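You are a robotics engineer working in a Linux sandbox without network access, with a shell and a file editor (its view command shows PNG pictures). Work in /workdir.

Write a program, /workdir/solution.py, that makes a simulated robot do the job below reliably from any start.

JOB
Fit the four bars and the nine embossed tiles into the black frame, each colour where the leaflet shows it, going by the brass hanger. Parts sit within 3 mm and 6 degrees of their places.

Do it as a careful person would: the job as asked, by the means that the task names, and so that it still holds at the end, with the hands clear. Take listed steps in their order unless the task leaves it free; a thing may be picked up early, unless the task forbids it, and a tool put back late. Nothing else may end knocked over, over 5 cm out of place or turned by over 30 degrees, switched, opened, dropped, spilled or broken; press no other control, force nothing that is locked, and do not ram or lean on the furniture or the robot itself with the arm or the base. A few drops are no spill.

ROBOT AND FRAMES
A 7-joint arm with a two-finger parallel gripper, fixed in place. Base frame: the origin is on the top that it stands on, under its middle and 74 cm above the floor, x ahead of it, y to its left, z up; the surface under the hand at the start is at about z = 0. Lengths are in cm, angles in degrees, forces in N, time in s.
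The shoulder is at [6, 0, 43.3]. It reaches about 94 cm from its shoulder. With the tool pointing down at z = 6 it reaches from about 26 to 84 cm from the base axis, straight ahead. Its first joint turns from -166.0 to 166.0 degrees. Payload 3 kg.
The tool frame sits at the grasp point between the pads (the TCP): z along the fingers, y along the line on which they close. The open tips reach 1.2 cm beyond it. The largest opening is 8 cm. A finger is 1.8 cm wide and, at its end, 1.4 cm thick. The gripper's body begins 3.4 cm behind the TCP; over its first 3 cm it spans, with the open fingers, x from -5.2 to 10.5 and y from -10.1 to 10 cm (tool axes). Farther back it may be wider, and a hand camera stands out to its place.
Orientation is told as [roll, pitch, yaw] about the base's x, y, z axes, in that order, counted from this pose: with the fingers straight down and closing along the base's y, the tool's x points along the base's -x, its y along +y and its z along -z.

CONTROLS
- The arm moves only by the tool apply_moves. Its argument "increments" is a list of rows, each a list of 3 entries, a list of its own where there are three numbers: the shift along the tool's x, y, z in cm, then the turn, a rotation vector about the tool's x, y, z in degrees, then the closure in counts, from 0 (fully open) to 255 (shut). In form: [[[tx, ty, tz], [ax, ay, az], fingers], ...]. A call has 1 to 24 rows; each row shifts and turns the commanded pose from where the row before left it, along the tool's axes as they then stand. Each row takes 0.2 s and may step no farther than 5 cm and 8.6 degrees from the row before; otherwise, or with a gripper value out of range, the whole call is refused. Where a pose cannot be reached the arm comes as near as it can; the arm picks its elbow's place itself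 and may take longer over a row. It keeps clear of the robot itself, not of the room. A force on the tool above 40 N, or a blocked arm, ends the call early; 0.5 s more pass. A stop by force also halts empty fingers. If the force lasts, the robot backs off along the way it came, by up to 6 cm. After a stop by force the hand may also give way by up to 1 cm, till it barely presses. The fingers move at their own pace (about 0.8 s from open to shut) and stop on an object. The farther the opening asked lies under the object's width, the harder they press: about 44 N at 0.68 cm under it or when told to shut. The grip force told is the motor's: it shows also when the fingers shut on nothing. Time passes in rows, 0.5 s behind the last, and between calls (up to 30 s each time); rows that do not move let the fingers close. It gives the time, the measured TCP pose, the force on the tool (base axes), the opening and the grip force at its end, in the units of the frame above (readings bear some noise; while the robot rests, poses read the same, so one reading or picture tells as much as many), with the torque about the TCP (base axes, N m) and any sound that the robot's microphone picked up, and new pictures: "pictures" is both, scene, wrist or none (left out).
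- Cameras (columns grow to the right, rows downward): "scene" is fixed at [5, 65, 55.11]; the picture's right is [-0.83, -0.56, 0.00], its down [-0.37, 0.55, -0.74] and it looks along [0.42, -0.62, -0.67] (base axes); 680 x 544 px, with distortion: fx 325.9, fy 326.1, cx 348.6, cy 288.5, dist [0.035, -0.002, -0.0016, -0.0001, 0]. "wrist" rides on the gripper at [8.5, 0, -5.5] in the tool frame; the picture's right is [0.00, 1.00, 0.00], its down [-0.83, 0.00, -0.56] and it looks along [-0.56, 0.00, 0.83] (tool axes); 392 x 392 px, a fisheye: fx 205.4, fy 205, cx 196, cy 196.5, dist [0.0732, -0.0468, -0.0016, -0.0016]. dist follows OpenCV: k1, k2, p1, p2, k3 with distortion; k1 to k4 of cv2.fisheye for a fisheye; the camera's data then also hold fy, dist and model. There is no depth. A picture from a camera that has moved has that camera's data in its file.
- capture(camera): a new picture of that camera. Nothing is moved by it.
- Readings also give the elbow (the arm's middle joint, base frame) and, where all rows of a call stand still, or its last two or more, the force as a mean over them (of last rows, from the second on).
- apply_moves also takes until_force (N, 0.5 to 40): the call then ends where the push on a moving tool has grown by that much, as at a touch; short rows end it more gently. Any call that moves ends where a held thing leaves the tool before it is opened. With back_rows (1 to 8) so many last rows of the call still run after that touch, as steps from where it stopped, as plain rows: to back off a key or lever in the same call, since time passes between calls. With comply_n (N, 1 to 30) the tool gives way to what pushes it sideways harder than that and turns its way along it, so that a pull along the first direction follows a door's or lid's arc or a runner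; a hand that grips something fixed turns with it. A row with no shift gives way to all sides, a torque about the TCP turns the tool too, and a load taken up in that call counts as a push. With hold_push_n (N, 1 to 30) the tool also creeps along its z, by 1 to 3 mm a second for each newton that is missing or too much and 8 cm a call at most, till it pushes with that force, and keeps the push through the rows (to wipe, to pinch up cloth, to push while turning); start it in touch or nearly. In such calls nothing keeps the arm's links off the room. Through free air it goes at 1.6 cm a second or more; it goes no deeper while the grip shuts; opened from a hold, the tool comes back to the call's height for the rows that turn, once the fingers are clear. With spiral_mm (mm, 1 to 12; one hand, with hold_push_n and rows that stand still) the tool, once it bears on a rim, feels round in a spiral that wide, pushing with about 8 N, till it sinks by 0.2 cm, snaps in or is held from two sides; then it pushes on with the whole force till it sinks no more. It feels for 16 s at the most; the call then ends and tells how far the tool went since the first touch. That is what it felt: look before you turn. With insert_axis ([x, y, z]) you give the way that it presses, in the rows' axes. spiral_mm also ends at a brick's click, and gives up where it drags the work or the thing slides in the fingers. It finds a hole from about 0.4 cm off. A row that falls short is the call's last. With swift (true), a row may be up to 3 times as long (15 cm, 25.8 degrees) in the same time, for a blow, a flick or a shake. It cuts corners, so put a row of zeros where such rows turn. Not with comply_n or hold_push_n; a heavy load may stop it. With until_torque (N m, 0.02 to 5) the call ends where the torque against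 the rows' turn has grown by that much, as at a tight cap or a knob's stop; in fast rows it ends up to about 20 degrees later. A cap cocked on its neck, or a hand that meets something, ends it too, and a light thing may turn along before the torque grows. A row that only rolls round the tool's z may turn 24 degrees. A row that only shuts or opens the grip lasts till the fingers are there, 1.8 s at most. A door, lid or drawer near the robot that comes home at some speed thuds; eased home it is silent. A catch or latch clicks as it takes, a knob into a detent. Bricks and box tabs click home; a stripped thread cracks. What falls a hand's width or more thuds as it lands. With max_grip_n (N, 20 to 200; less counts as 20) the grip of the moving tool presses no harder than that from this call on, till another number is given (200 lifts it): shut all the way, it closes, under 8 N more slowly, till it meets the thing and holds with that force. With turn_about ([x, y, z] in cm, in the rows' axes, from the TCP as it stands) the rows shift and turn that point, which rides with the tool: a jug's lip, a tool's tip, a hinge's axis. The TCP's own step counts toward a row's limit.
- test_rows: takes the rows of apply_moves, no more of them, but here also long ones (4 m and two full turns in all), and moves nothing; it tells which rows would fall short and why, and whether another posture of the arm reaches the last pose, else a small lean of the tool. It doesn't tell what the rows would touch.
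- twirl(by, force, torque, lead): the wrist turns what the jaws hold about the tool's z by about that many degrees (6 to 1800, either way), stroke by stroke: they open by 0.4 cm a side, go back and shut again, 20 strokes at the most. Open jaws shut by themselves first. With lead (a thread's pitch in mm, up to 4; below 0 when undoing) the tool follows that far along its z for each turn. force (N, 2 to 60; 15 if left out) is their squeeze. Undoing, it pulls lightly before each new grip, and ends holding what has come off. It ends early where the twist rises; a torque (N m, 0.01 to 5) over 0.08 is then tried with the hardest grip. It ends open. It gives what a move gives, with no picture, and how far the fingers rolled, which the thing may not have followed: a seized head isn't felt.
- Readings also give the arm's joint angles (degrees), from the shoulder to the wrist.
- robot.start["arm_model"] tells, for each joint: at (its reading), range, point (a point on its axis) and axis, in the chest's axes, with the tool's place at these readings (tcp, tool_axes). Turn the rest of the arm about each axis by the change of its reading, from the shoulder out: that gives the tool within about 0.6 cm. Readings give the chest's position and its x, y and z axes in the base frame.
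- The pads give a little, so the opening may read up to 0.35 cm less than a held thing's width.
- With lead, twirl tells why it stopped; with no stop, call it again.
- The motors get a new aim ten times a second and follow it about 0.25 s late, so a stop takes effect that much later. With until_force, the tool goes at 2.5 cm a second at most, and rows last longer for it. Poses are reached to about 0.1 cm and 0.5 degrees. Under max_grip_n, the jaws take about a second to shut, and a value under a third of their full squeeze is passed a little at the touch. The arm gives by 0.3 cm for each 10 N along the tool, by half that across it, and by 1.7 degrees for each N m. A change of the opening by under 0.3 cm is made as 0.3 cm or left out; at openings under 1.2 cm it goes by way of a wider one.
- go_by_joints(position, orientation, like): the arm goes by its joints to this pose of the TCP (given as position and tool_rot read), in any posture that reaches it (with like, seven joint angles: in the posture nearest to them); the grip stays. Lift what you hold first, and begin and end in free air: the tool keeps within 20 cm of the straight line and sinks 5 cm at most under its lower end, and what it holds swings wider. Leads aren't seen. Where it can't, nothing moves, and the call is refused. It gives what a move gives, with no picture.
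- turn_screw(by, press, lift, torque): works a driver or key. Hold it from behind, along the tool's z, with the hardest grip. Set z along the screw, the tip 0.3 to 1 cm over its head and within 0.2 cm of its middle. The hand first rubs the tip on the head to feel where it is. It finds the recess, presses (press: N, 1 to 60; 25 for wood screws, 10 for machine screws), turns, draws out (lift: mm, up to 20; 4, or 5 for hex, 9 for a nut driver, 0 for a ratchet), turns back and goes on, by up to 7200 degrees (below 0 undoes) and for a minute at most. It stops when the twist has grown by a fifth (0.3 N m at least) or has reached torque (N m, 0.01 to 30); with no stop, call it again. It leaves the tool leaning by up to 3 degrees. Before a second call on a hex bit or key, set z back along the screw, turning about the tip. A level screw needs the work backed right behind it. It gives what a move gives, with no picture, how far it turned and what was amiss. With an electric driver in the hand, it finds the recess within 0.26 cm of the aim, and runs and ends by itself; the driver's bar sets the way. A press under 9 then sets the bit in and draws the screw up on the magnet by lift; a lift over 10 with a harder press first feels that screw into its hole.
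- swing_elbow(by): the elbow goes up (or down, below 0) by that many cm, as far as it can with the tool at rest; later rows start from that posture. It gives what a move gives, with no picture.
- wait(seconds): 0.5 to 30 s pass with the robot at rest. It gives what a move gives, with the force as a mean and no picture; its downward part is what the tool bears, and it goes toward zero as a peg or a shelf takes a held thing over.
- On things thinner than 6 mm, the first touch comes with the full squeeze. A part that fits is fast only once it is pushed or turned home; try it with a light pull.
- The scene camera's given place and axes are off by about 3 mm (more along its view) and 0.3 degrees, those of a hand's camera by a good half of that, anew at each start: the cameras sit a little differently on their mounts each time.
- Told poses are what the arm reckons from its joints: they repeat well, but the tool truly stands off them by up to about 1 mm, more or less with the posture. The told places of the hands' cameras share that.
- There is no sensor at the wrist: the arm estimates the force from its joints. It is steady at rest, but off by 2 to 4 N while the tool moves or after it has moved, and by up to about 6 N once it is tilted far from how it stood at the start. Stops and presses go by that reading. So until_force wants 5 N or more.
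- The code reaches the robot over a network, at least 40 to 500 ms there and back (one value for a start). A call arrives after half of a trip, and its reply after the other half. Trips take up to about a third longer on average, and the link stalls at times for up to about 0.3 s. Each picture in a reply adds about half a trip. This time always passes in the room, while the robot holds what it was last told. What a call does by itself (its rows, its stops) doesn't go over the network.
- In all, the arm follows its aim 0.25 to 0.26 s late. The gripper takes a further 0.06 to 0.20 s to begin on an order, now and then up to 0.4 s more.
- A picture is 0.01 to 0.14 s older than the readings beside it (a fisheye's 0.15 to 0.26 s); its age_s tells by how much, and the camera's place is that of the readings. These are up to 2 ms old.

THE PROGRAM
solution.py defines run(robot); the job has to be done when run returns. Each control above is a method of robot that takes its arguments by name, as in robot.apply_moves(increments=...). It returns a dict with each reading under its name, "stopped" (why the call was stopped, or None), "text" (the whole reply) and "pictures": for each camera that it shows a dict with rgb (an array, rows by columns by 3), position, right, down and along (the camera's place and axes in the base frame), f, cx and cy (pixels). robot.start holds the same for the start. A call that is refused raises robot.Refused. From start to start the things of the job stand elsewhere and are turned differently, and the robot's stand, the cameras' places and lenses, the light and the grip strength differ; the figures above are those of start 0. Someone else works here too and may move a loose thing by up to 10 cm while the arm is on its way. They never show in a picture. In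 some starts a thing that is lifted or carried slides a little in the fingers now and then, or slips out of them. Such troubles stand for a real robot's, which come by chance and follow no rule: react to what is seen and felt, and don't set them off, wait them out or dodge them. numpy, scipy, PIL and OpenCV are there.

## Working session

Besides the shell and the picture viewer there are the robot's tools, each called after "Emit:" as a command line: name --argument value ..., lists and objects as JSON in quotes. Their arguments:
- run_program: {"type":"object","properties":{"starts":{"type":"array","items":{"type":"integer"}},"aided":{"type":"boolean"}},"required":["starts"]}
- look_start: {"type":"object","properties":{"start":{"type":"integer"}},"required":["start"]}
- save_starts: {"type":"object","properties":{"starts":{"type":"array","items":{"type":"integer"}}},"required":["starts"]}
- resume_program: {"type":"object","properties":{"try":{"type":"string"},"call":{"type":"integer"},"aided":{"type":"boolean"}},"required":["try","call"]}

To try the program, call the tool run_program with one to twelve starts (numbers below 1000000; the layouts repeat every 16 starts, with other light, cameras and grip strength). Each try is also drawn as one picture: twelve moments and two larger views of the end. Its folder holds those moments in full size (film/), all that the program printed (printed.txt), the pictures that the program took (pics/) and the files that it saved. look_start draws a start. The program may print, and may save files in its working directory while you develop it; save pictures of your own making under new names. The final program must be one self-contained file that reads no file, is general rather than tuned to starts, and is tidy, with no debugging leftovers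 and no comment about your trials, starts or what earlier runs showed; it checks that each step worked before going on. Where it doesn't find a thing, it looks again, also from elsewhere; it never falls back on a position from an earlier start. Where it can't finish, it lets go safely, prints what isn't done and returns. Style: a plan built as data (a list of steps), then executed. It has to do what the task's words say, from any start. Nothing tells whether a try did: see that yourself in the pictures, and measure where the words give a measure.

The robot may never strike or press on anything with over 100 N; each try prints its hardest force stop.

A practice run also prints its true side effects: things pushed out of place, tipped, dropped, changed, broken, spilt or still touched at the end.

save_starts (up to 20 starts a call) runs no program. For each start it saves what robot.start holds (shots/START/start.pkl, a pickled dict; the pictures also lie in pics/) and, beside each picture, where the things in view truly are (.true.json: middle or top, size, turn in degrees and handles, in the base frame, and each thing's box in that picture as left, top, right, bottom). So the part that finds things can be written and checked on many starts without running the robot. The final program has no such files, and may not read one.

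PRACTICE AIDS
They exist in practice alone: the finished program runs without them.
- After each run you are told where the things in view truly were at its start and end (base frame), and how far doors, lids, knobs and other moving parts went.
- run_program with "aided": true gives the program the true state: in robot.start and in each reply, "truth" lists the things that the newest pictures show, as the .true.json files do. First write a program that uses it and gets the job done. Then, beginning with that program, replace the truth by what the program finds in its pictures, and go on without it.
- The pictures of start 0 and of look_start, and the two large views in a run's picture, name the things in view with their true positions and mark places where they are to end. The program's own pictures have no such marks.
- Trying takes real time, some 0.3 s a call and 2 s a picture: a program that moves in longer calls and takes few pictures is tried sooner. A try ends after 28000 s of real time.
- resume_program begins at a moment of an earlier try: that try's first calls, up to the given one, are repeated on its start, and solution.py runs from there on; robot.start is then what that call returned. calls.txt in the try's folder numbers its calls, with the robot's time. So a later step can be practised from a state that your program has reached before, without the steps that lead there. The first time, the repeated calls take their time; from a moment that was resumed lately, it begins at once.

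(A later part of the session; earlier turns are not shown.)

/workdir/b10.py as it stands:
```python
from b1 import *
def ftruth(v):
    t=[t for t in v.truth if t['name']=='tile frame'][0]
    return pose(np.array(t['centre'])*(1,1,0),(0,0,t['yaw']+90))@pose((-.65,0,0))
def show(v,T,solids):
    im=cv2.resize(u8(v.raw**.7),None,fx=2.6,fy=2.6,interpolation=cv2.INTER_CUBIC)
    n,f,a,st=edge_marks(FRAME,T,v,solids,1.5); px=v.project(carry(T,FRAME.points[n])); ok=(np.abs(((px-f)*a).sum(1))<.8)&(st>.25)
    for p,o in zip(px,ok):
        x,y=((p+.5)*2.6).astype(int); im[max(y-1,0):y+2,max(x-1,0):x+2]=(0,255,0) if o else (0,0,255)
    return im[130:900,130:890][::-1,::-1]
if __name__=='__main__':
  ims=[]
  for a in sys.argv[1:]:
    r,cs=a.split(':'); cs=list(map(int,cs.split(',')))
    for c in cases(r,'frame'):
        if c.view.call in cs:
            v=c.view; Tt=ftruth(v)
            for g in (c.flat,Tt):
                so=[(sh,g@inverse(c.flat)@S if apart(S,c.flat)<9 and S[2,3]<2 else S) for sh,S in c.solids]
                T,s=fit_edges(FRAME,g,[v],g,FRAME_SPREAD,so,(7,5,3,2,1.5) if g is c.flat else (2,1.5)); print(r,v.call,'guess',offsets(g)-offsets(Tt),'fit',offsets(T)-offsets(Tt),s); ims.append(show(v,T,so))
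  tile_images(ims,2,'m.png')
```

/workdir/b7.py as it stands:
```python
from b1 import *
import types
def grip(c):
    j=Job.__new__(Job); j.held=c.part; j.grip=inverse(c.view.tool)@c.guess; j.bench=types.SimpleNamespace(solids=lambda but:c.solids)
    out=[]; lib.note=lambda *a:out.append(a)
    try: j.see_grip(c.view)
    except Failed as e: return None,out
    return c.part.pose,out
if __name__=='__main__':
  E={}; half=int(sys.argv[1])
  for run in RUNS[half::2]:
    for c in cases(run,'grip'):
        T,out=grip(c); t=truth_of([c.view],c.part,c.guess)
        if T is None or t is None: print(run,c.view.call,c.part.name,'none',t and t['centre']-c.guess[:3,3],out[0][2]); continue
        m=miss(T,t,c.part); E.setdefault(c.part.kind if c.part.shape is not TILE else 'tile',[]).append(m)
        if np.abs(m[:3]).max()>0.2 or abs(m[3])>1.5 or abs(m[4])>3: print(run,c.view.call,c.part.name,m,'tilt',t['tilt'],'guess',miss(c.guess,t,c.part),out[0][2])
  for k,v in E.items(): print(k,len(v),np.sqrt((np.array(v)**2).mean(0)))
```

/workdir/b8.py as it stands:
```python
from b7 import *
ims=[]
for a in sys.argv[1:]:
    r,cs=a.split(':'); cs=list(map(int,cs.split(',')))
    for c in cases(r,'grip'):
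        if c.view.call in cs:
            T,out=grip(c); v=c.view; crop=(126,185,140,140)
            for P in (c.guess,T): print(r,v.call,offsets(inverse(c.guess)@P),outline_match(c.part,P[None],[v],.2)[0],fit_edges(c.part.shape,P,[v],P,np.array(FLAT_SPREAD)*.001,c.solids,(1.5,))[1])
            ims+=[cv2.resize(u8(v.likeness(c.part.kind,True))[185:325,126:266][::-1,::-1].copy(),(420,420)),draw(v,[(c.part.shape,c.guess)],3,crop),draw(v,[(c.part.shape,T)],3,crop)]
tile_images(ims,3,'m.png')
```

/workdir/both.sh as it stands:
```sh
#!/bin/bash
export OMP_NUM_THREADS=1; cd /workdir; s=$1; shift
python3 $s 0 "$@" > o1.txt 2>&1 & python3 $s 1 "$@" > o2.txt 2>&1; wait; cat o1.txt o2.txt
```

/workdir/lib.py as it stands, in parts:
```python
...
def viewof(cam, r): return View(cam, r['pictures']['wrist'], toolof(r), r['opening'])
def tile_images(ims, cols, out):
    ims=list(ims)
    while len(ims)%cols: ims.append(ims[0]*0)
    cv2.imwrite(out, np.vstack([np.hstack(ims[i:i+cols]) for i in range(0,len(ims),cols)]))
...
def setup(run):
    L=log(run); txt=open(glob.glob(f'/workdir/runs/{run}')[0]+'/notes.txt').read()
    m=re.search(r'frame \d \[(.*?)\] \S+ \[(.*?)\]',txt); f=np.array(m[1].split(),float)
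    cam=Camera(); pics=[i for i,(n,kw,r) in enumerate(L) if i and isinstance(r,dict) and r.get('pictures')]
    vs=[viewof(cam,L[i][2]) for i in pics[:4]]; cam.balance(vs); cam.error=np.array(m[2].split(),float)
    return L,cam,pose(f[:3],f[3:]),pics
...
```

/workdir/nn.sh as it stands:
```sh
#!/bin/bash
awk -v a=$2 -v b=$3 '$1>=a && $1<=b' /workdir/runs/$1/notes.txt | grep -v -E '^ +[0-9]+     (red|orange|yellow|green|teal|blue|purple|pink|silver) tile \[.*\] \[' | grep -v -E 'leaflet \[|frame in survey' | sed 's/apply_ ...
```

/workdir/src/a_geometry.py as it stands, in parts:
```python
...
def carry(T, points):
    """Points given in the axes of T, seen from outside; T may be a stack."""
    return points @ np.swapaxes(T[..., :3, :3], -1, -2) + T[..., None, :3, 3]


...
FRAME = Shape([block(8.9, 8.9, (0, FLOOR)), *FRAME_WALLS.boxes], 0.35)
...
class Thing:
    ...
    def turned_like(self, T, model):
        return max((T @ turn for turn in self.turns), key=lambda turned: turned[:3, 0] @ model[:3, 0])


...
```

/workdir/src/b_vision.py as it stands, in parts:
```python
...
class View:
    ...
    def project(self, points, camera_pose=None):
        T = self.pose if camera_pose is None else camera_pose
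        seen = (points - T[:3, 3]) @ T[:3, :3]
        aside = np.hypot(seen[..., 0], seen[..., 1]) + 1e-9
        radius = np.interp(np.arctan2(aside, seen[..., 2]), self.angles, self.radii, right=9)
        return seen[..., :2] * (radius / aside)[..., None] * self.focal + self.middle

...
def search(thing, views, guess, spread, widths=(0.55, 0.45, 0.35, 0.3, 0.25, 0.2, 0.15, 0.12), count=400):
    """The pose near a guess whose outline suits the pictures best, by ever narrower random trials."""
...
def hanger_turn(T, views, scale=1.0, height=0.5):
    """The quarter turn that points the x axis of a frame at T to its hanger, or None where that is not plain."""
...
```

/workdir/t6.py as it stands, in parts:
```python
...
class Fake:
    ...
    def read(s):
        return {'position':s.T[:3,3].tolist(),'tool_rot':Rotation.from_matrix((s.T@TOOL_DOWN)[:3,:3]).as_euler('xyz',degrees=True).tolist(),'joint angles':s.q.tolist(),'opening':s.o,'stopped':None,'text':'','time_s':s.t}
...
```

```bash
cd /workdir && ./nn.sh 015_start31 92 116; ./nn.sh 015_start29 112 134; grep -h -E ' seat ' runs/015_*/notes.txt | awk '{s=$NF; if (s<0.62) print}' | cut -c1-100 | wc -l; grep -B3 -h -E ' press ' runs/015_*/notes.txt | grep seat | sed 's/  */ /g'
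```

```text
 92 frame [-0.11 0.3 -0.01 0.05 0.03 0.1 ] 0.95
 92 seat pale bar [-0. -0. -0.05 0.03 0.32 -0.05] 0.92
 94 pale bar [0. 0. 0.9 0. 0. 0. ] 2.6 0.05 165.9
 95 seen [ 0.1 -0.1 -0.01 -0. -0. 0.03] 0.0 0.76 [ 51. 47. 6. 105. -10. 29. -25.]
 100 Trouble at 'fit the second pale bar': the fingers missed the pale bar
 109 pale bar [32.72 56.24 1.4 -0. 0. 90.77] [0.25]
 109 not unfolded [ 14. -18. -40. 163. -29. 44. -20.]
 110 unfolded 0 0 [38. -2. 19. 0. -0. 20.] [ -5. -3. 0. 170. 1. 13. -25.]
 110 not unfolded [ -5. -3. 0. 170. 1. 13. -25.]
 111 unfolded 0 0 [38. 56. 19. -0. 0. 60.] [ 59. 36. 1. 105. -1. 40. 1.]
 112 unfolded 0 0 [36. 56. 16. 0. -0. 91.] [ 63. 38. -1. 107. 1. 35. -29.]
 114 pale bar [0. 0. 0.9 0. 0. 0. ] 2.6 0.05 221.3
 115 seen [ 0.07 -0.05 -0. -0. -0. -0.11] 0.0 0.87 [ 65. 46. -0. 106. 0. 28. -26.]
 112 red tile [ 0.21 0. 1.15 0. 10. 0. ] 5.4 0.5 202.6
 114 seen [ 0.03 0.11 -0. -0. -0. -0.27] 0.0 0.91 [-23. 23. 4. 156. -1. 10. 9.]
 119 Trouble at 'fit the red tile': the fingers missed the red tile
 129 unfolded 0 0 [ 36. -16. 16. 0. 0. -29.] [-30. 7. 2. 166. -2. 8. 2.]
 131 unfolded 0 0 [ 36. -16. 16. 0. -0. 151.] [ -30. 7. 2. 165. -1. 8. -178.]
 133 red tile [0. 0. 1. 0. 0. 0.] 5.4 0.5 258.0
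 134 seen [ 0. -0.06 -0. 0. 0. 0.38] 0.0 0.84 [ -29. 24. -2. 164. -4. -8. -178.]
14
 205 seat green tile [ 0.01 -0.05 0.07 0.28 0.2 0.38] 0.59
 70 seat dark bar [-0.08 -0.02 0.17 0.1 1.21 -0.17] 0.83
 219 seat green tile [ 0.15 0.14 -0.35 -0.37 -0.39 -0.57] 0.83
 65 seat dark bar [ 0.01 -0. 0.13 -0.06 1.56 0.04] 0.79
 191 seat yellow tile [-0.2 -0.04 0.33 -0.49 1.81 -0.06] 0.85
 368 seat purple tile [ 0.04 -0.06 -0.07 3. -1.33 0.59] 0.86
 368 seat purple tile [ 0.06 -0.16 -0.06 2.29 3.35 -0.29] 0.83
 54 seat dark bar [-0.08 0.01 0.11 0.13 1.2 -0.03] 0.79
 177 seat yellow tile [-0.29 -0.08 0.24 0.74 1.96 -0.08] 0.82
 361 seat pink tile [-0.02 0.06 -0.43 0.27 -4.6 0.01] 0.83
 361 seat pink tile [ 0.07 -0.01 -0.29 0.21 3.64 0.12] 0.89
 72 seat dark bar [-0.07 0. 0.14 -0.03 1.31 -0.1 ] 0.92
 175 seat yellow tile [-0.3 0.06 0.25 0.16 3.89 0.39] 0.83
 441 seat pink tile [-0. 0.03 -0.52 0.12 -5.41 0.12] 0.88
 441 seat pink tile [ 0.09 0.17 -0.37 1.08 5.16 0.68] 0.77
 497 seat pink tile [ 0.02 -0. -0.55 -0.25 -5.51 0.18] 0.81
 497 seat pink tile [ 0.09 0.14 -0.37 0.58 5.37 1.02] 0.75
 40 seat dark bar [-0.08 -0. 0.16 -0.49 1.33 -0.1 ] 0.88
 316 seat teal tile [ 0.16 -0.03 0.28 0.39 -0.26 -0.05] 0.59
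```

```bash
cd /workdir && grep -h hanger runs/01[345]*/notes.txt | awk 'NR%1==0' | sed 's/  */ /g' | tr '\n' ';' ; echo; sed -i "s/^RUNS=sorted(.*/import os; RUNS=sorted(r.split('\/')[-1] for r in glob.glob('runs\/'+os.environ.get('R','0[1-9]')+'*') if r>'runs\/013')/" b1.py; R=015 ./both.sh b7.py;  R=015 ./both.sh b1.py; python3 b8.py 015_start30:263,392,424
```

```text
 11 hanger [0.08 0.02 0.02 0.01]; 14 hanger [ 0.28 0. -0. 0.03]; 13 hanger [ 0.18 0.03 0.01 -0. ]; 17 hanger [0.39 0. 0. 0. ]; 13 hanger [ 0.15 0.02 -0. 0.02]; 17 hanger [0.18 0. 0. 0. ]; 13 hanger [ 0.01 -0.01 0.04 0.19]; 17 hanger [ 0.28 -0. -0. 0. ]; 13 hanger [0.14 0.02 0.01 0.04]; 17 hanger [ 0.28 0. -0. 0.01]; 13 hanger [0.14 0.02 0. 0. ]; 17 hanger [0.39 0. 0. 0.01]; 13 hanger [0.14 0.02 0.01 0. ]; 17 hanger [0.11 0.01 0. 0.01]; 13 hanger [0.17 0. 0.02 0.03]; 17 hanger [ 0.27 0. -0. 0.01]; 299 hanger [0.18 0.02 0.01 0.02]; 13 hanger [0.14 0.02 0.02 0.02]; 17 hanger [0.32 0. 0. 0. ]; 13 hanger [0.17 0.01 0.02 0.01]; 17 hanger [ 0.29 -0. 0.01 0.01]; 13 hanger [0.18 0.01 0. 0.01]; 17 hanger [ 0.33 0. -0. -0. ]; 13 hanger [ 0.1 0.02 0.01 -0.01]; 17 hanger [ 0.25 -0. -0. 0.01]; 13 hanger [0.01 0.02 0.01 0.18]; 17 hanger [ 0.27 0. -0. -0. ]; 11 hanger [ 0.04 0.01 0. -0. ]; 11 Trouble at 'look over the table': the frame's hanger is not in sight; 27 hanger [0.06 0. 0. 0. ]; 39 hanger [ 0.27 -0. 0.01 0.01]; 13 hanger [0.11 0.01 0.01 0.02]; 17 hanger [ 0.23 0. -0. 0. ]; 11 hanger [ 0.09 0.03 0.03 -0. ]; 14 hanger [0.33 0. 0. 0.02]; 13 hanger [ 0.15 0.02 0.02 -0. ]; 25 hanger [0.4 0.01 0. 0.01]; 13 hanger [0.1 0.03 0.01 0.04]; 17 hanger [ 0.25 0.01 -0. 0.01];
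015_start26 116 pale bar [ 0.23  0.03 -0.01  0.26  0.22] tilt 0 guess [ 0.24 -0.03 -0.04  0.3   0.14] [0.55 0.54 0.39]
015_start30 61 dark bar [-0.05 -0.2   0.03 -0.55  0.49] tilt 0 guess [-0.01 -0.24  0.08 -0.33  0.2 ] [0.64 0.56 0.39]
015_start30 263 silver tile [-0.18 -0.03 -0.35 -0.28 37.37] tilt 0 guess [-0.17 -0.01  0.04  0.1   0.5 ] [0.28 0.25 0.29]
015_start30 368 teal tile [-0.2  -0.11  0.03 -1.01  1.1 ] tilt 0 guess [-0.21 -0.07 -0.04 -0.89  0.49] [0.55 0.46 0.33]
dark 10 [0.05 0.09 0.08 0.31 1.03]
pale 8 [0.09 0.04 0.04 0.26 0.37]
tile 37 [0.1  0.08 0.08 0.42 6.19]
015_start25 243 silver tile [ 0.    0.58 -0.08 -0.99  0.38] tilt 0 guess [ 0.02  0.64 -0.08 -0.9   0.1 ] [0.2  0.17 0.11]
015_start25 315 orange tile [ 0.06  0.21 -0.06 -0.11 -1.48] tilt 2 guess [ 0.01 -0.03 -0.1  -0.2  -1.68] [0.64 0.55 0.44]
015_start31 81 pale bar [0.35 0.13 0.06 0.16 0.68] tilt 0 guess [0.26 0.07 0.08 0.1  0.14] [0.47 0.46 0.33]
dark 8 [0.06 0.08 0.04 0.29 0.52]
pale 8 [0.13 0.09 0.04 0.25 0.53]
tile 36 [0.07 0.14 0.05 0.46 0.72]
015_start26 43 dark bar [-0.06  0.07  0.1   0.05 -6.  ] grade 0.51 true z 1.3 tilt 6 wood 0.54 [(1.3, 5, 0.24), (1.4, 0, 0.51), (1.1, 4, 0.5), (1.1, 3, 0.4)]
015_start28 303 teal tile [-0.15  0.04 -0.    3.2   0.  ] grade 0.45 true z 1.9 tilt 0 wood 0.00 [(1.8, 4, 0.26), (1.9, 0, 0.45)]
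015_start30 383 orange tile [ -0.23   0.35  -0.4    4.45 -10.  ] grade 0.46 true z 1.5 tilt 10 wood 0.99 [(1.3, 8, 0.24), (1.1, 0, 0.46)]
015_start30 415 orange tile [ -0.1   -0.05   0.4   -1.87 -10.  ] grade 0.40 true z 1.5 tilt 10 wood 0.79 [(1.6, 6, 0.29), (1.1, 0, 0.28), (1.9, 0, 0.4)]
dark 8 [0.06 0.07 0.07 0.34 2.5  0.68] least grade 0.51
pale 8 [0.06 0.07 0.   0.39 0.   0.84] least grade 0.78
tile 40 [0.1  0.08 0.09 1.06 2.27 0.68] least grade 0.34
015_start25 235 silver tile [ 0.    0.62 -0.   -0.65  0.  ] grade 0.30 true z 1.9 tilt 0 wood 0.00 [(1.7, 12, 0.17), (1.9, 0, 0.3)]
015_start31 252 silver tile [-0.03 -0.11  0.05  5.04  4.37] grade 0.46 true z 1.7 tilt 14 wood 0.69 [(1.3, 15, 0.29), (1.1, 0, 0.23), (1.9, 0, 0.23), (1.7, 18, 0.46)]
dark 8 [0.06 0.08 0.06 0.25 0.65 0.71] least grade 0.63
pale 9 [0.06 0.08 0.   0.32 0.   0.86] least grade 0.67
tile 39 [0.08 0.13 0.02 1.   0.79 0.7 ] least grade 0.30
015_start30 263 [0. 0. 0. 0. 0. 0.] [0.37] 0.5454545454545454
015_start30 263 [  0.02   0.02  -0.39   0.29 -37.77  -0.42] [0.66] 0.7580645161290323
015_start30 392 [ 0. -0.  0.  0.  0. -0.] [0.55] 0.2
015_start30 392 [-0.36 -0.01  0.55 -0.95 -9.86  0.35] [0.79] 0.6307692307692307
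015_start30 424 [ 0.  0.  0.  0.  0. -0.] [0.79] 0.3125
015_start30 424 [ 0.16  0.1  -0.24  1.41 -5.79 -0.81] [0.81] 0.6363636363636364
```

View /workdir/m.png

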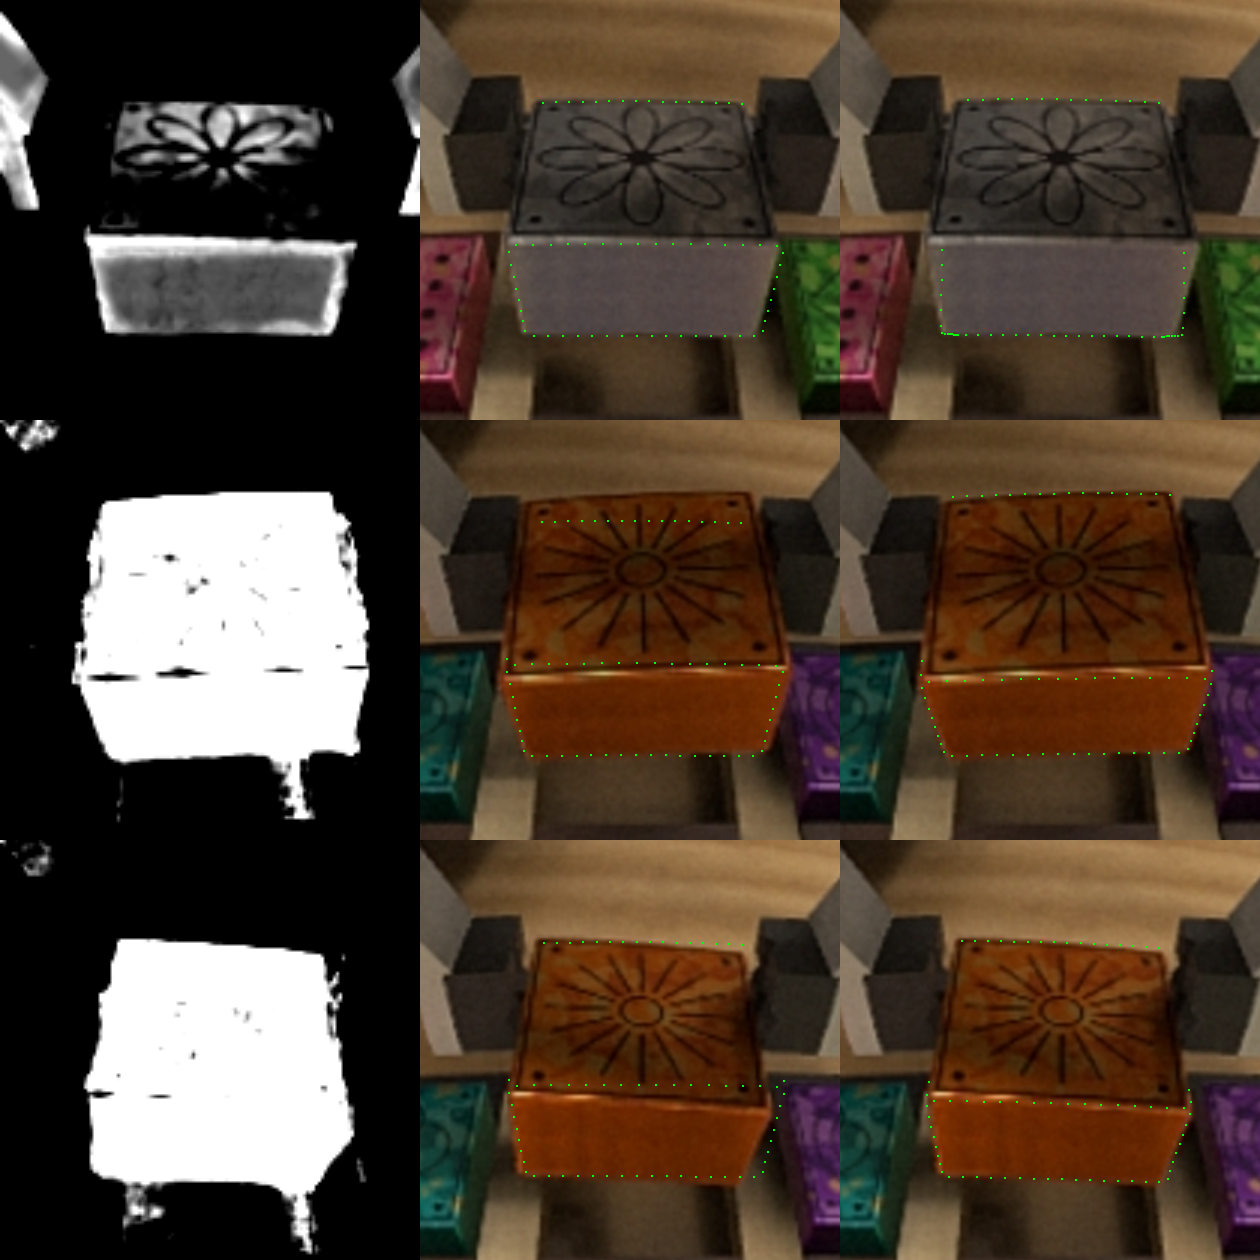

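```bash
cd /workdir && ./nn.sh 015_start25 232 262; python3 b2.py 015_start25:235 015_start30:383,415
```

```text
 232 frame [-0.2 0.21 -0.02 -0.04 -0.03 -0.37] 0.94
 232 seat pink tile [-0. 0.06 -0.09 -0.23 -0.18 0.43] 0.83
 234 silver tile [0. 0. 1.6 0. 0. 0. ] 5.4 0.9 380.1
 235 seen [ 0.46 -0.11 0. -0. 0. -2.24] 0.0 0.3 [ 27. 24. -9. 160. -42. -5. -31.]
 243 grip [-0.06 0.02 0. 0.15 -0.38 -0.09] [0.2 0.17 0.11]
 243 frame [ 0.02 -0.02 -0.01 0.07 0.06 -0.02] 0.83
 251 in (-1, 1) 0.8 0.09 [-2.4 1.9 7.1]
 254 frame [-0.45 0.1 0. -0.09 0.01 0.25] 0.87
 254 seat silver tile [-0.11 0.05 0.17 -0.67 2.08 0.26] 0.88
 257 purple tile [0. 0. 1. 0. 0. 0.] 5.4 0.5 410.2
 259 seen [ 0.09 -0.05 -0. 0. 0. -0.14] 0.0 0.8 [ 21. 24. -2. 171. -4. -15. 25.]
015_start25 235 fit [ 0.    0.62 -0.   -0.65  0.  ] [0.65] 0.40594059405940597
015_start25 235 from truth [ 0.02  0.18 -0.    0.36  0.  ] [0.71] 0.5643564356435643
015_start30 383 fit [ -0.23   0.35  -0.4    4.45 -10.  ] [0.84] 0.5048543689320388
015_start30 383 from truth [-0.1   0.09 -0.01  3.74 -2.25] [0.83] 0.6435643564356436
015_start30 415 fit [ -0.1   -0.05   0.4   -1.87 -10.  ] [0.82] 0.504950495049505
015_start30 415 from truth [ 0.    0.1   0.01 -0.99 -0.38] [0.84] 0.8910891089108911
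```

View /workdir/m.png

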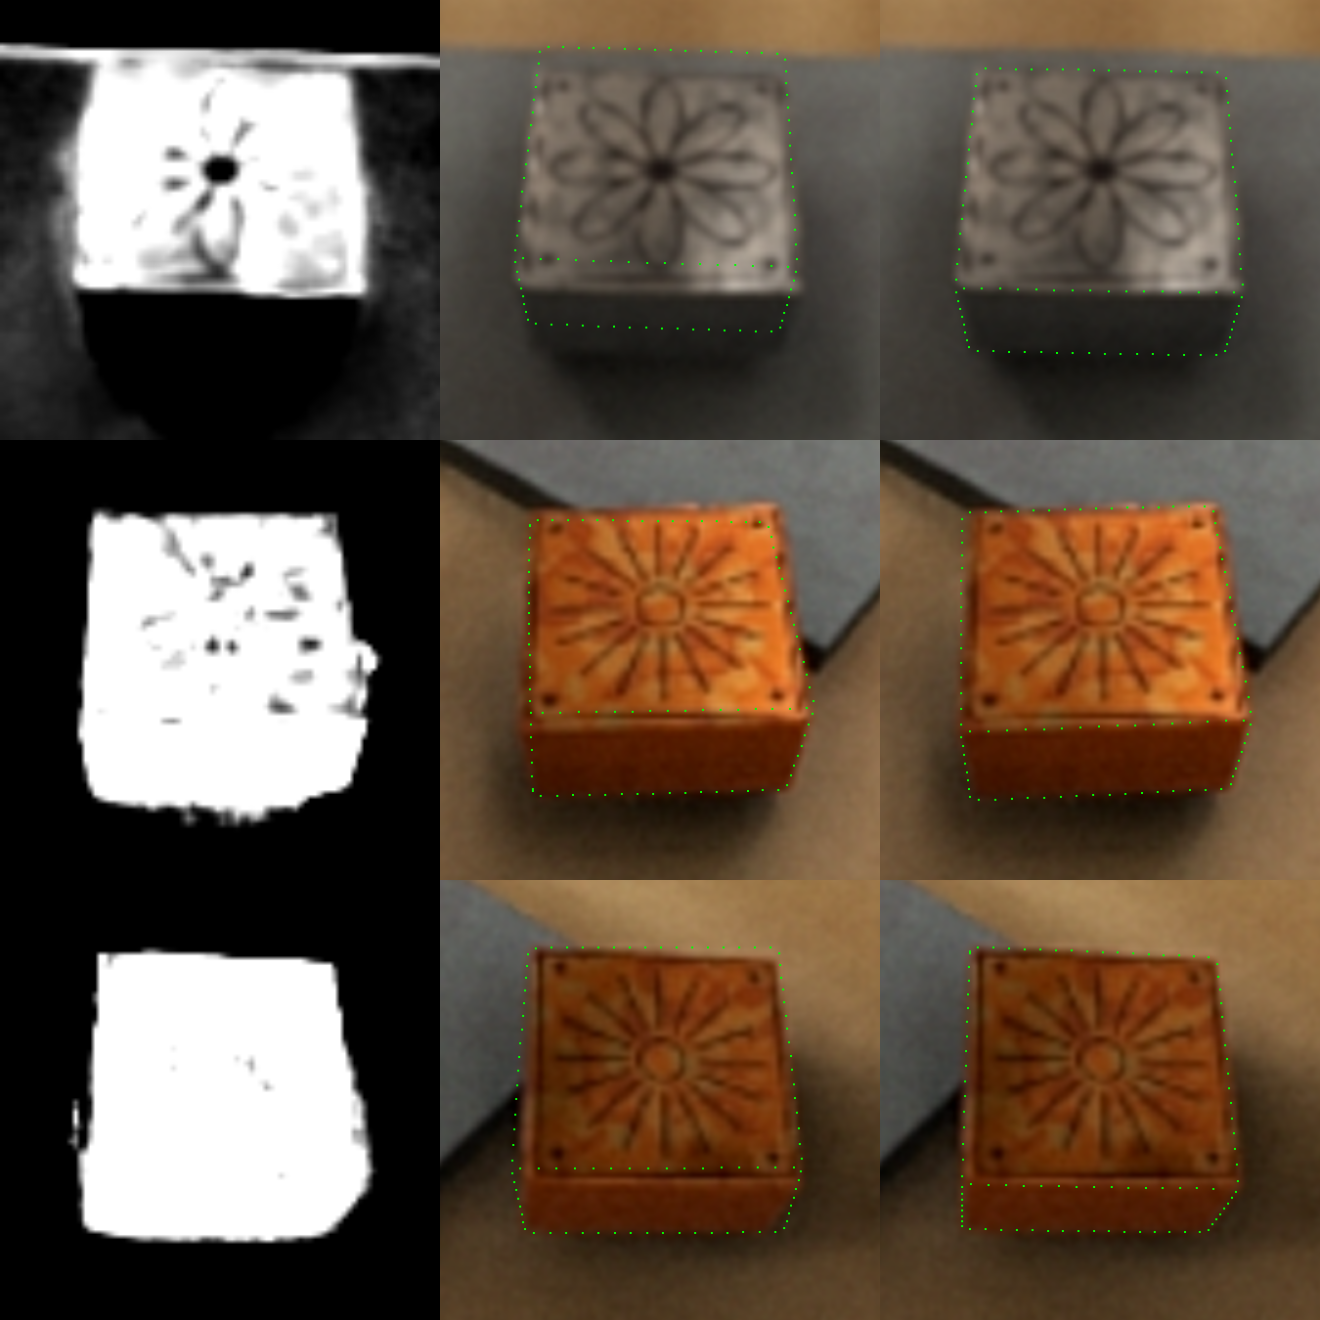

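```bash
cd /workdir && cat > b12.py <<'EOF'
from b10 import *
import types
ims=[]
for run in sys.argv[1:]:
    L,cam,F,pics=setup(run); k=int(re.search(r'frame (\d) \[',open(f'runs/{run}/notes.txt').read())[1]); st=[viewof(cam,L[i][2]) for i in pics[4:4+k]]
    Tt=ftruth(types.SimpleNamespace(truth=L[pics[4]][2]['truth'])); T=Thing('black',FRAME).turned_like(F,Tt)
    for v in st+[st[0]]*(4-k):
        out=[]; lib.note=lambda *a:out.append(a); hanger_turn(T,[v]); print(run,out[0][1])
        im=cv2.resize(u8(v.raw),None,fx=6,fy=6,interpolation=cv2.INTER_CUBIC)
        a=np.radians(np.arange(-100,101,20)); 
        for p in v.project(carry(T,.55*np.c_[np.cos(a),np.sin(a),0*a]+(9.55,0,.5))): cv2.circle(im,tuple(((p+.5)*6).astype(int).tolist()),1,(0,255,0),-1)
        c=np.clip((v.project(carry(T,np.array([[9.55,0,.5]])))[0]*6).astype(int),150,392*6-150); ims.append(im[c[1]-150:c[1]+150,c[0]-150:c[0]+150])
tile_images(ims,4,'m.png')
EOF
python3 b12.py 015_start27 013_start13 015_start30
```

```text
015_start27 [0.03 0.01 0.   0.01]
015_start27 [ 0.04  0.   -0.01 -0.01]
015_start27 [ 0.07  0.01  0.02 -0.  ]
015_start27 [0.03 0.01 0.   0.01]
013_start13 [0.18 0.   0.01 0.  ]
013_start13 [0.04 0.01 0.02 0.01]
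013_start13 [0.02 0.05 0.03 0.01]
013_start13 [0.18 0.   0.01 0.  ]
015_start30 [-0.01  0.05  0.01  0.02]
015_start30 [ 0.02  0.01  0.01 -0.02]
015_start30 [ 0.12  0.01  0.03 -0.02]
015_start30 [0.42 0.02 0.01 0.02]
```

View /workdir/m.png

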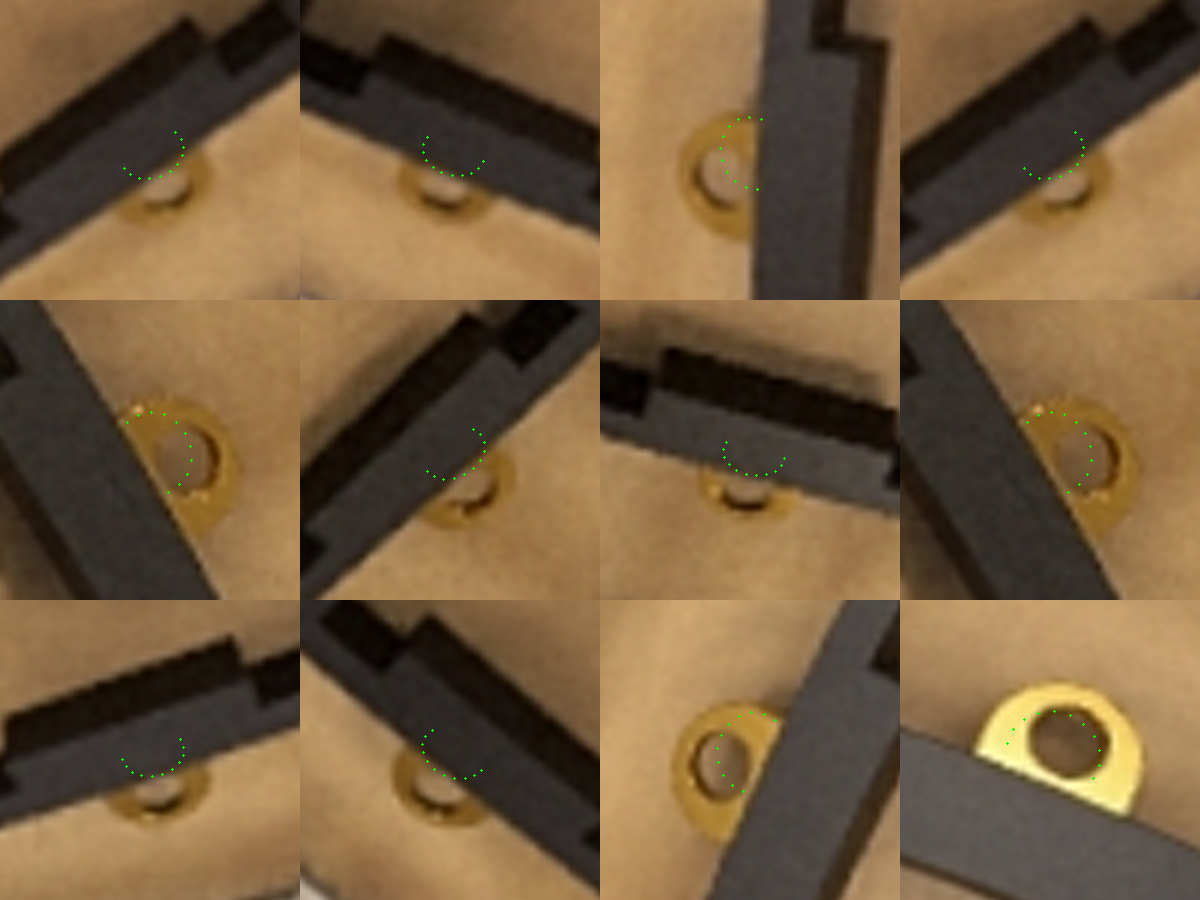

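```bash
cd /workdir && wc -l src/*.py && cat src/a_geometry.py
```

```text
  198 src/a_geometry.py
  397 src/b_vision.py
  214 src/c_arm.py
  238 src/d_bench.py
  438 src/e_job.py
   26 src/f_plan.py
   41 src/g_run.py
 1552 total
"""Builds the tile panel: four bars and nine tiles go into the frame as the leaflet shows.

Lengths are in cm, angles in degrees, poses are 4 x 4 matrices in the base frame.
"""
import copy
import heapq
import itertools
from collections.abc import Callable
from dataclasses import dataclass

import cv2
import numpy as np
from scipy.optimize import linear_sum_assignment
from scipy.spatial.transform import Rotation

# ---------------------------------------------------------------- poses

TOOL_DOWN = np.diag([-1.0, 1.0, -1.0, 1.0])


def pose(position=(0, 0, 0), turn=(0, 0, 0)):
    """A pose from a position and a rotation vector; both may be stacks."""
    position, turn = np.broadcast_arrays(np.asarray(position, float), np.asarray(turn, float))
    out = np.zeros(position.shape[:-1] + (4, 4))
    out[..., :3, :3] = Rotation.from_rotvec(np.radians(turn)).as_matrix()
    out[..., :3, 3] = position
    out[..., 3, 3] = 1
    return out


def spin(yaw):
    return pose(turn=(0, 0, yaw))


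def inverse(T):
    return np.linalg.inv(T)


def carry(T, points):
    """Points given in the axes of T, seen from outside; T may be a stack."""
    return points @ np.swapaxes(T[..., :3, :3], -1, -2) + T[..., None, :3, 3]


def offsets(T):
    """The six numbers that pose() would make T from."""
    return np.concatenate([T[..., :3, 3], Rotation.from_matrix(T[..., :3, :3]).as_rotvec(degrees=True)], -1)


def heading(T):
    return np.degrees(np.arctan2(T[1, 0], T[0, 0]))


def tilt(T):
    return np.degrees(np.arccos(np.clip(T[2, 2], -1, 1)))


def wrap(angle, period=360):
    return (angle + period / 2) % period - period / 2


def unit(vectors):
    return vectors / (np.linalg.norm(vectors, axis=-1, keepdims=True) + 1e-12)


def tool_pose(position, yaw=0.0, pitch=0.0):
    return pose(position, (0, 0, yaw)) @ pose(turn=(0, pitch, 0)) @ TOOL_DOWN


def raised(T, height):
    return pose((0, 0, height)) @ T


def moved_to(T, x=None, z=None):
    return pose((0 if x is None else x - T[0, 3], 0, 0 if z is None else z - T[2, 3])) @ T


def levelled(T):
    return pose(T[:3, 3], (0, 0, heading(T)))


def apart(a, b):
    return np.linalg.norm(a[:3, 3] - b[:3, 3])


def backed(T, distance):
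    """A tool pose drawn back along its fingers."""
    return T @ pose((0, 0, -distance))


# ---------------------------------------------------------------- shapes

class Shape:
    """A solid made of boxes, with sample points along its edges; a crown on top takes room but shows no edges."""

    def __init__(self, boxes, spacing=0.25, crown=0.0):
        self.boxes = self.bulk = np.sort(np.array(boxes, float), axis=1)
        samples = {}
        for box, axis, sides in itertools.product(self.boxes, range(3), itertools.product((0, 1), repeat=2)):
            others = [i for i in range(3) if i != axis]
            count = max(2, round((box[1, axis] - box[0, axis]) / spacing))
            points = np.zeros((count, 3))
            points[:, axis] = np.linspace(*box[:, axis], 2 * count + 1)[1::2]
            points[:, others] = box[sides, others]
            normals = np.eye(3)[others] * (2 * np.array(sides)[:, None] - 1)
            filled = sum(self.distance(points + 0.01 * np.array(signs) @ normals) < 0
                         for signs in itertools.product((-1, 1), repeat=2))
            for point in points[filled == 1]:
                samples[tuple(point.round(2))] = [point, np.eye(3)[axis], *normals]
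        self.points, self.tangents, *self.normals = np.array(list(samples.values())).swapaxes(0, 1)
        self.bulk = self.boxes + [(0, 0, 0), (0, 0, crown)]
        self.low, self.high = self.bulk[:, 0].min(0), self.bulk[:, 1].max(0)
        self.corners = np.array(list(itertools.product(*zip(self.low, self.high))))

    def distance(self, points):
        """How far the points lie outside; below 0 inside."""
        over = np.maximum(self.bulk[:, 0] - points[:, None], points[:, None] - self.bulk[:, 1])
        return (np.linalg.norm(np.maximum(over, 0), axis=-1) + np.minimum(over.max(-1), 0)).min(1)

    def cast(self, origin, rays):
        """How far each ray goes till it meets the solid, and a number for the face it meets."""
        ends = (self.boxes[None] - origin) / np.where(np.abs(rays) < 1e-9, 1e-9, rays)[:, None, None]
        enter, leave = ends.min(2), ends.max(2).min(-1)
        depth = enter.max(-1)
        depth[(depth >= leave) | (depth < 0)] = np.inf
        rows, box = np.arange(len(rays)), depth.argmin(1)
        axis = enter[rows, box].argmax(-1)
        level = self.boxes[box, (rays[rows, axis] < 0).astype(int), axis]
        return depth[rows, box], 3 * np.round(20 * level) + axis


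def block(x, y, z):
    """A box from a range, or a half size, along each axis."""
    return np.array([(-side, side) if np.isscalar(side) else side for side in (x, y, z)], float).T


PITCH = 5.4          # from cell to cell; the bars lie half way between
FLOOR, RIM = 0.6, 1.8
BOARD = 0.8          # height of the boards that the loose parts lie on

TILE = Shape([block(2, 2, (-1.1, 1.0))], crown=0.1)
TILE_FACE = Shape([block(2, 2, (0.98, 1.0))])
DARK_BAR = Shape([block(8.15, 0.6, (-0.6, 0))]
                 + [block(x, 0.6, (0, 0.6)) for x in ((-8.15, -3.35), 2.05, (3.35, 8.15))])
PALE_BAR = Shape(DARK_BAR.boxes * (1, 1, -1))
PALE_FACE = Shape([block(8.15, 0.6, (0.58, 0.6))])
WALL = [block((8.2, 8.9), 8.9, (FLOOR, RIM))] + [
    block((7.5, 8.2), y, (FLOOR, RIM)) for y in ((-8.2, -3.35), 2.05, (3.35, 8.2))]
FRAME_WALLS = Shape([carry(spin(90 * side), box).round(3) for side in range(4) for box in WALL], 0.35)
FRAME = Shape([block(8.9, 8.9, (0, FLOOR)), *FRAME_WALLS.boxes], 0.35)
LEAFLET = Shape([block((0, 0.2), 21, (0, 30))], 1.0)
LEAFLET_LEAN = 29
LEAFLET_BULK = Shape([block((0, 15), 21, (0, 30))], 10)
STAND = Shape([block((-20, 14.9), (-13.8, 21.8), (5.2, 10.3)), block((-10, 13.4), 8, (10, 50))], 5)
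FOOT_RADIUS = 10.0   # the arm keeps its hand this far from the axis of its first joint
HAND = Shape([block(2.1, 10.1, (-5.5, -3.4)), block(3.1, 10.1, (-10, -5.5)), block((-5.2, 0), 2.6, (-10, -5.4)),
              block(5.2, 5.2, (-28, -10)), block((3, 8), 0.6, (-10.5, -7))], 0.8)
HAND_POINTS = np.concatenate([HAND.points, carry(pose((8.5, 0, -5.5), (0, -34, 0)),
                                                 Shape([block(1.5, 1.5, (-3, 0))], 0.5).points)])
FINGER = Shape([block(0.95, (0, 1.4), (-0.6, 1.2)), block(1.05, (0, 2.0), (-1.5, -0.6)),
                block(1.05, (0, 2.6), (-3.4, -1.5))], 0.2)


@dataclass(eq=False)
class Thing:
    kind: str
    shape: Shape
    pose: np.ndarray = None
    slot: np.ndarray = None     # once a part is fitted: its pose in the frame's axes

    @property
    def name(self):
        return {FRAME: "frame", LEAFLET: "leaflet", TILE: f"{self.kind} tile"}.get(self.shape, f"{self.kind} bar")

    @property
    def width(self):
        return 2 * self.shape.high[1]

    @property
    def figure(self):
        """What stands out of it in a picture: a pale bar's sides are dim, and the frame's floor is like the table."""
        return {PALE_BAR: PALE_FACE, FRAME: FRAME_WALLS}.get(self.shape, self.shape)

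    @property
    def turns(self):
        """The turns that leave it looking the same."""
        return [spin(yaw) for yaw in range(0, 360, 90 if self.shape in (TILE, FRAME) else 180)]

    def turned_like(self, T, model):
        return max((T @ turn for turn in self.turns), key=lambda turned: turned[:3, 0] @ model[:3, 0])


class Failed(Exception):
    """Something did not work out; the message says what."""


def finger_poses(tool, opening):
    return [tool @ spin(yaw) @ pose((0, opening / 2, 0)) for yaw in (0, 180)]
```

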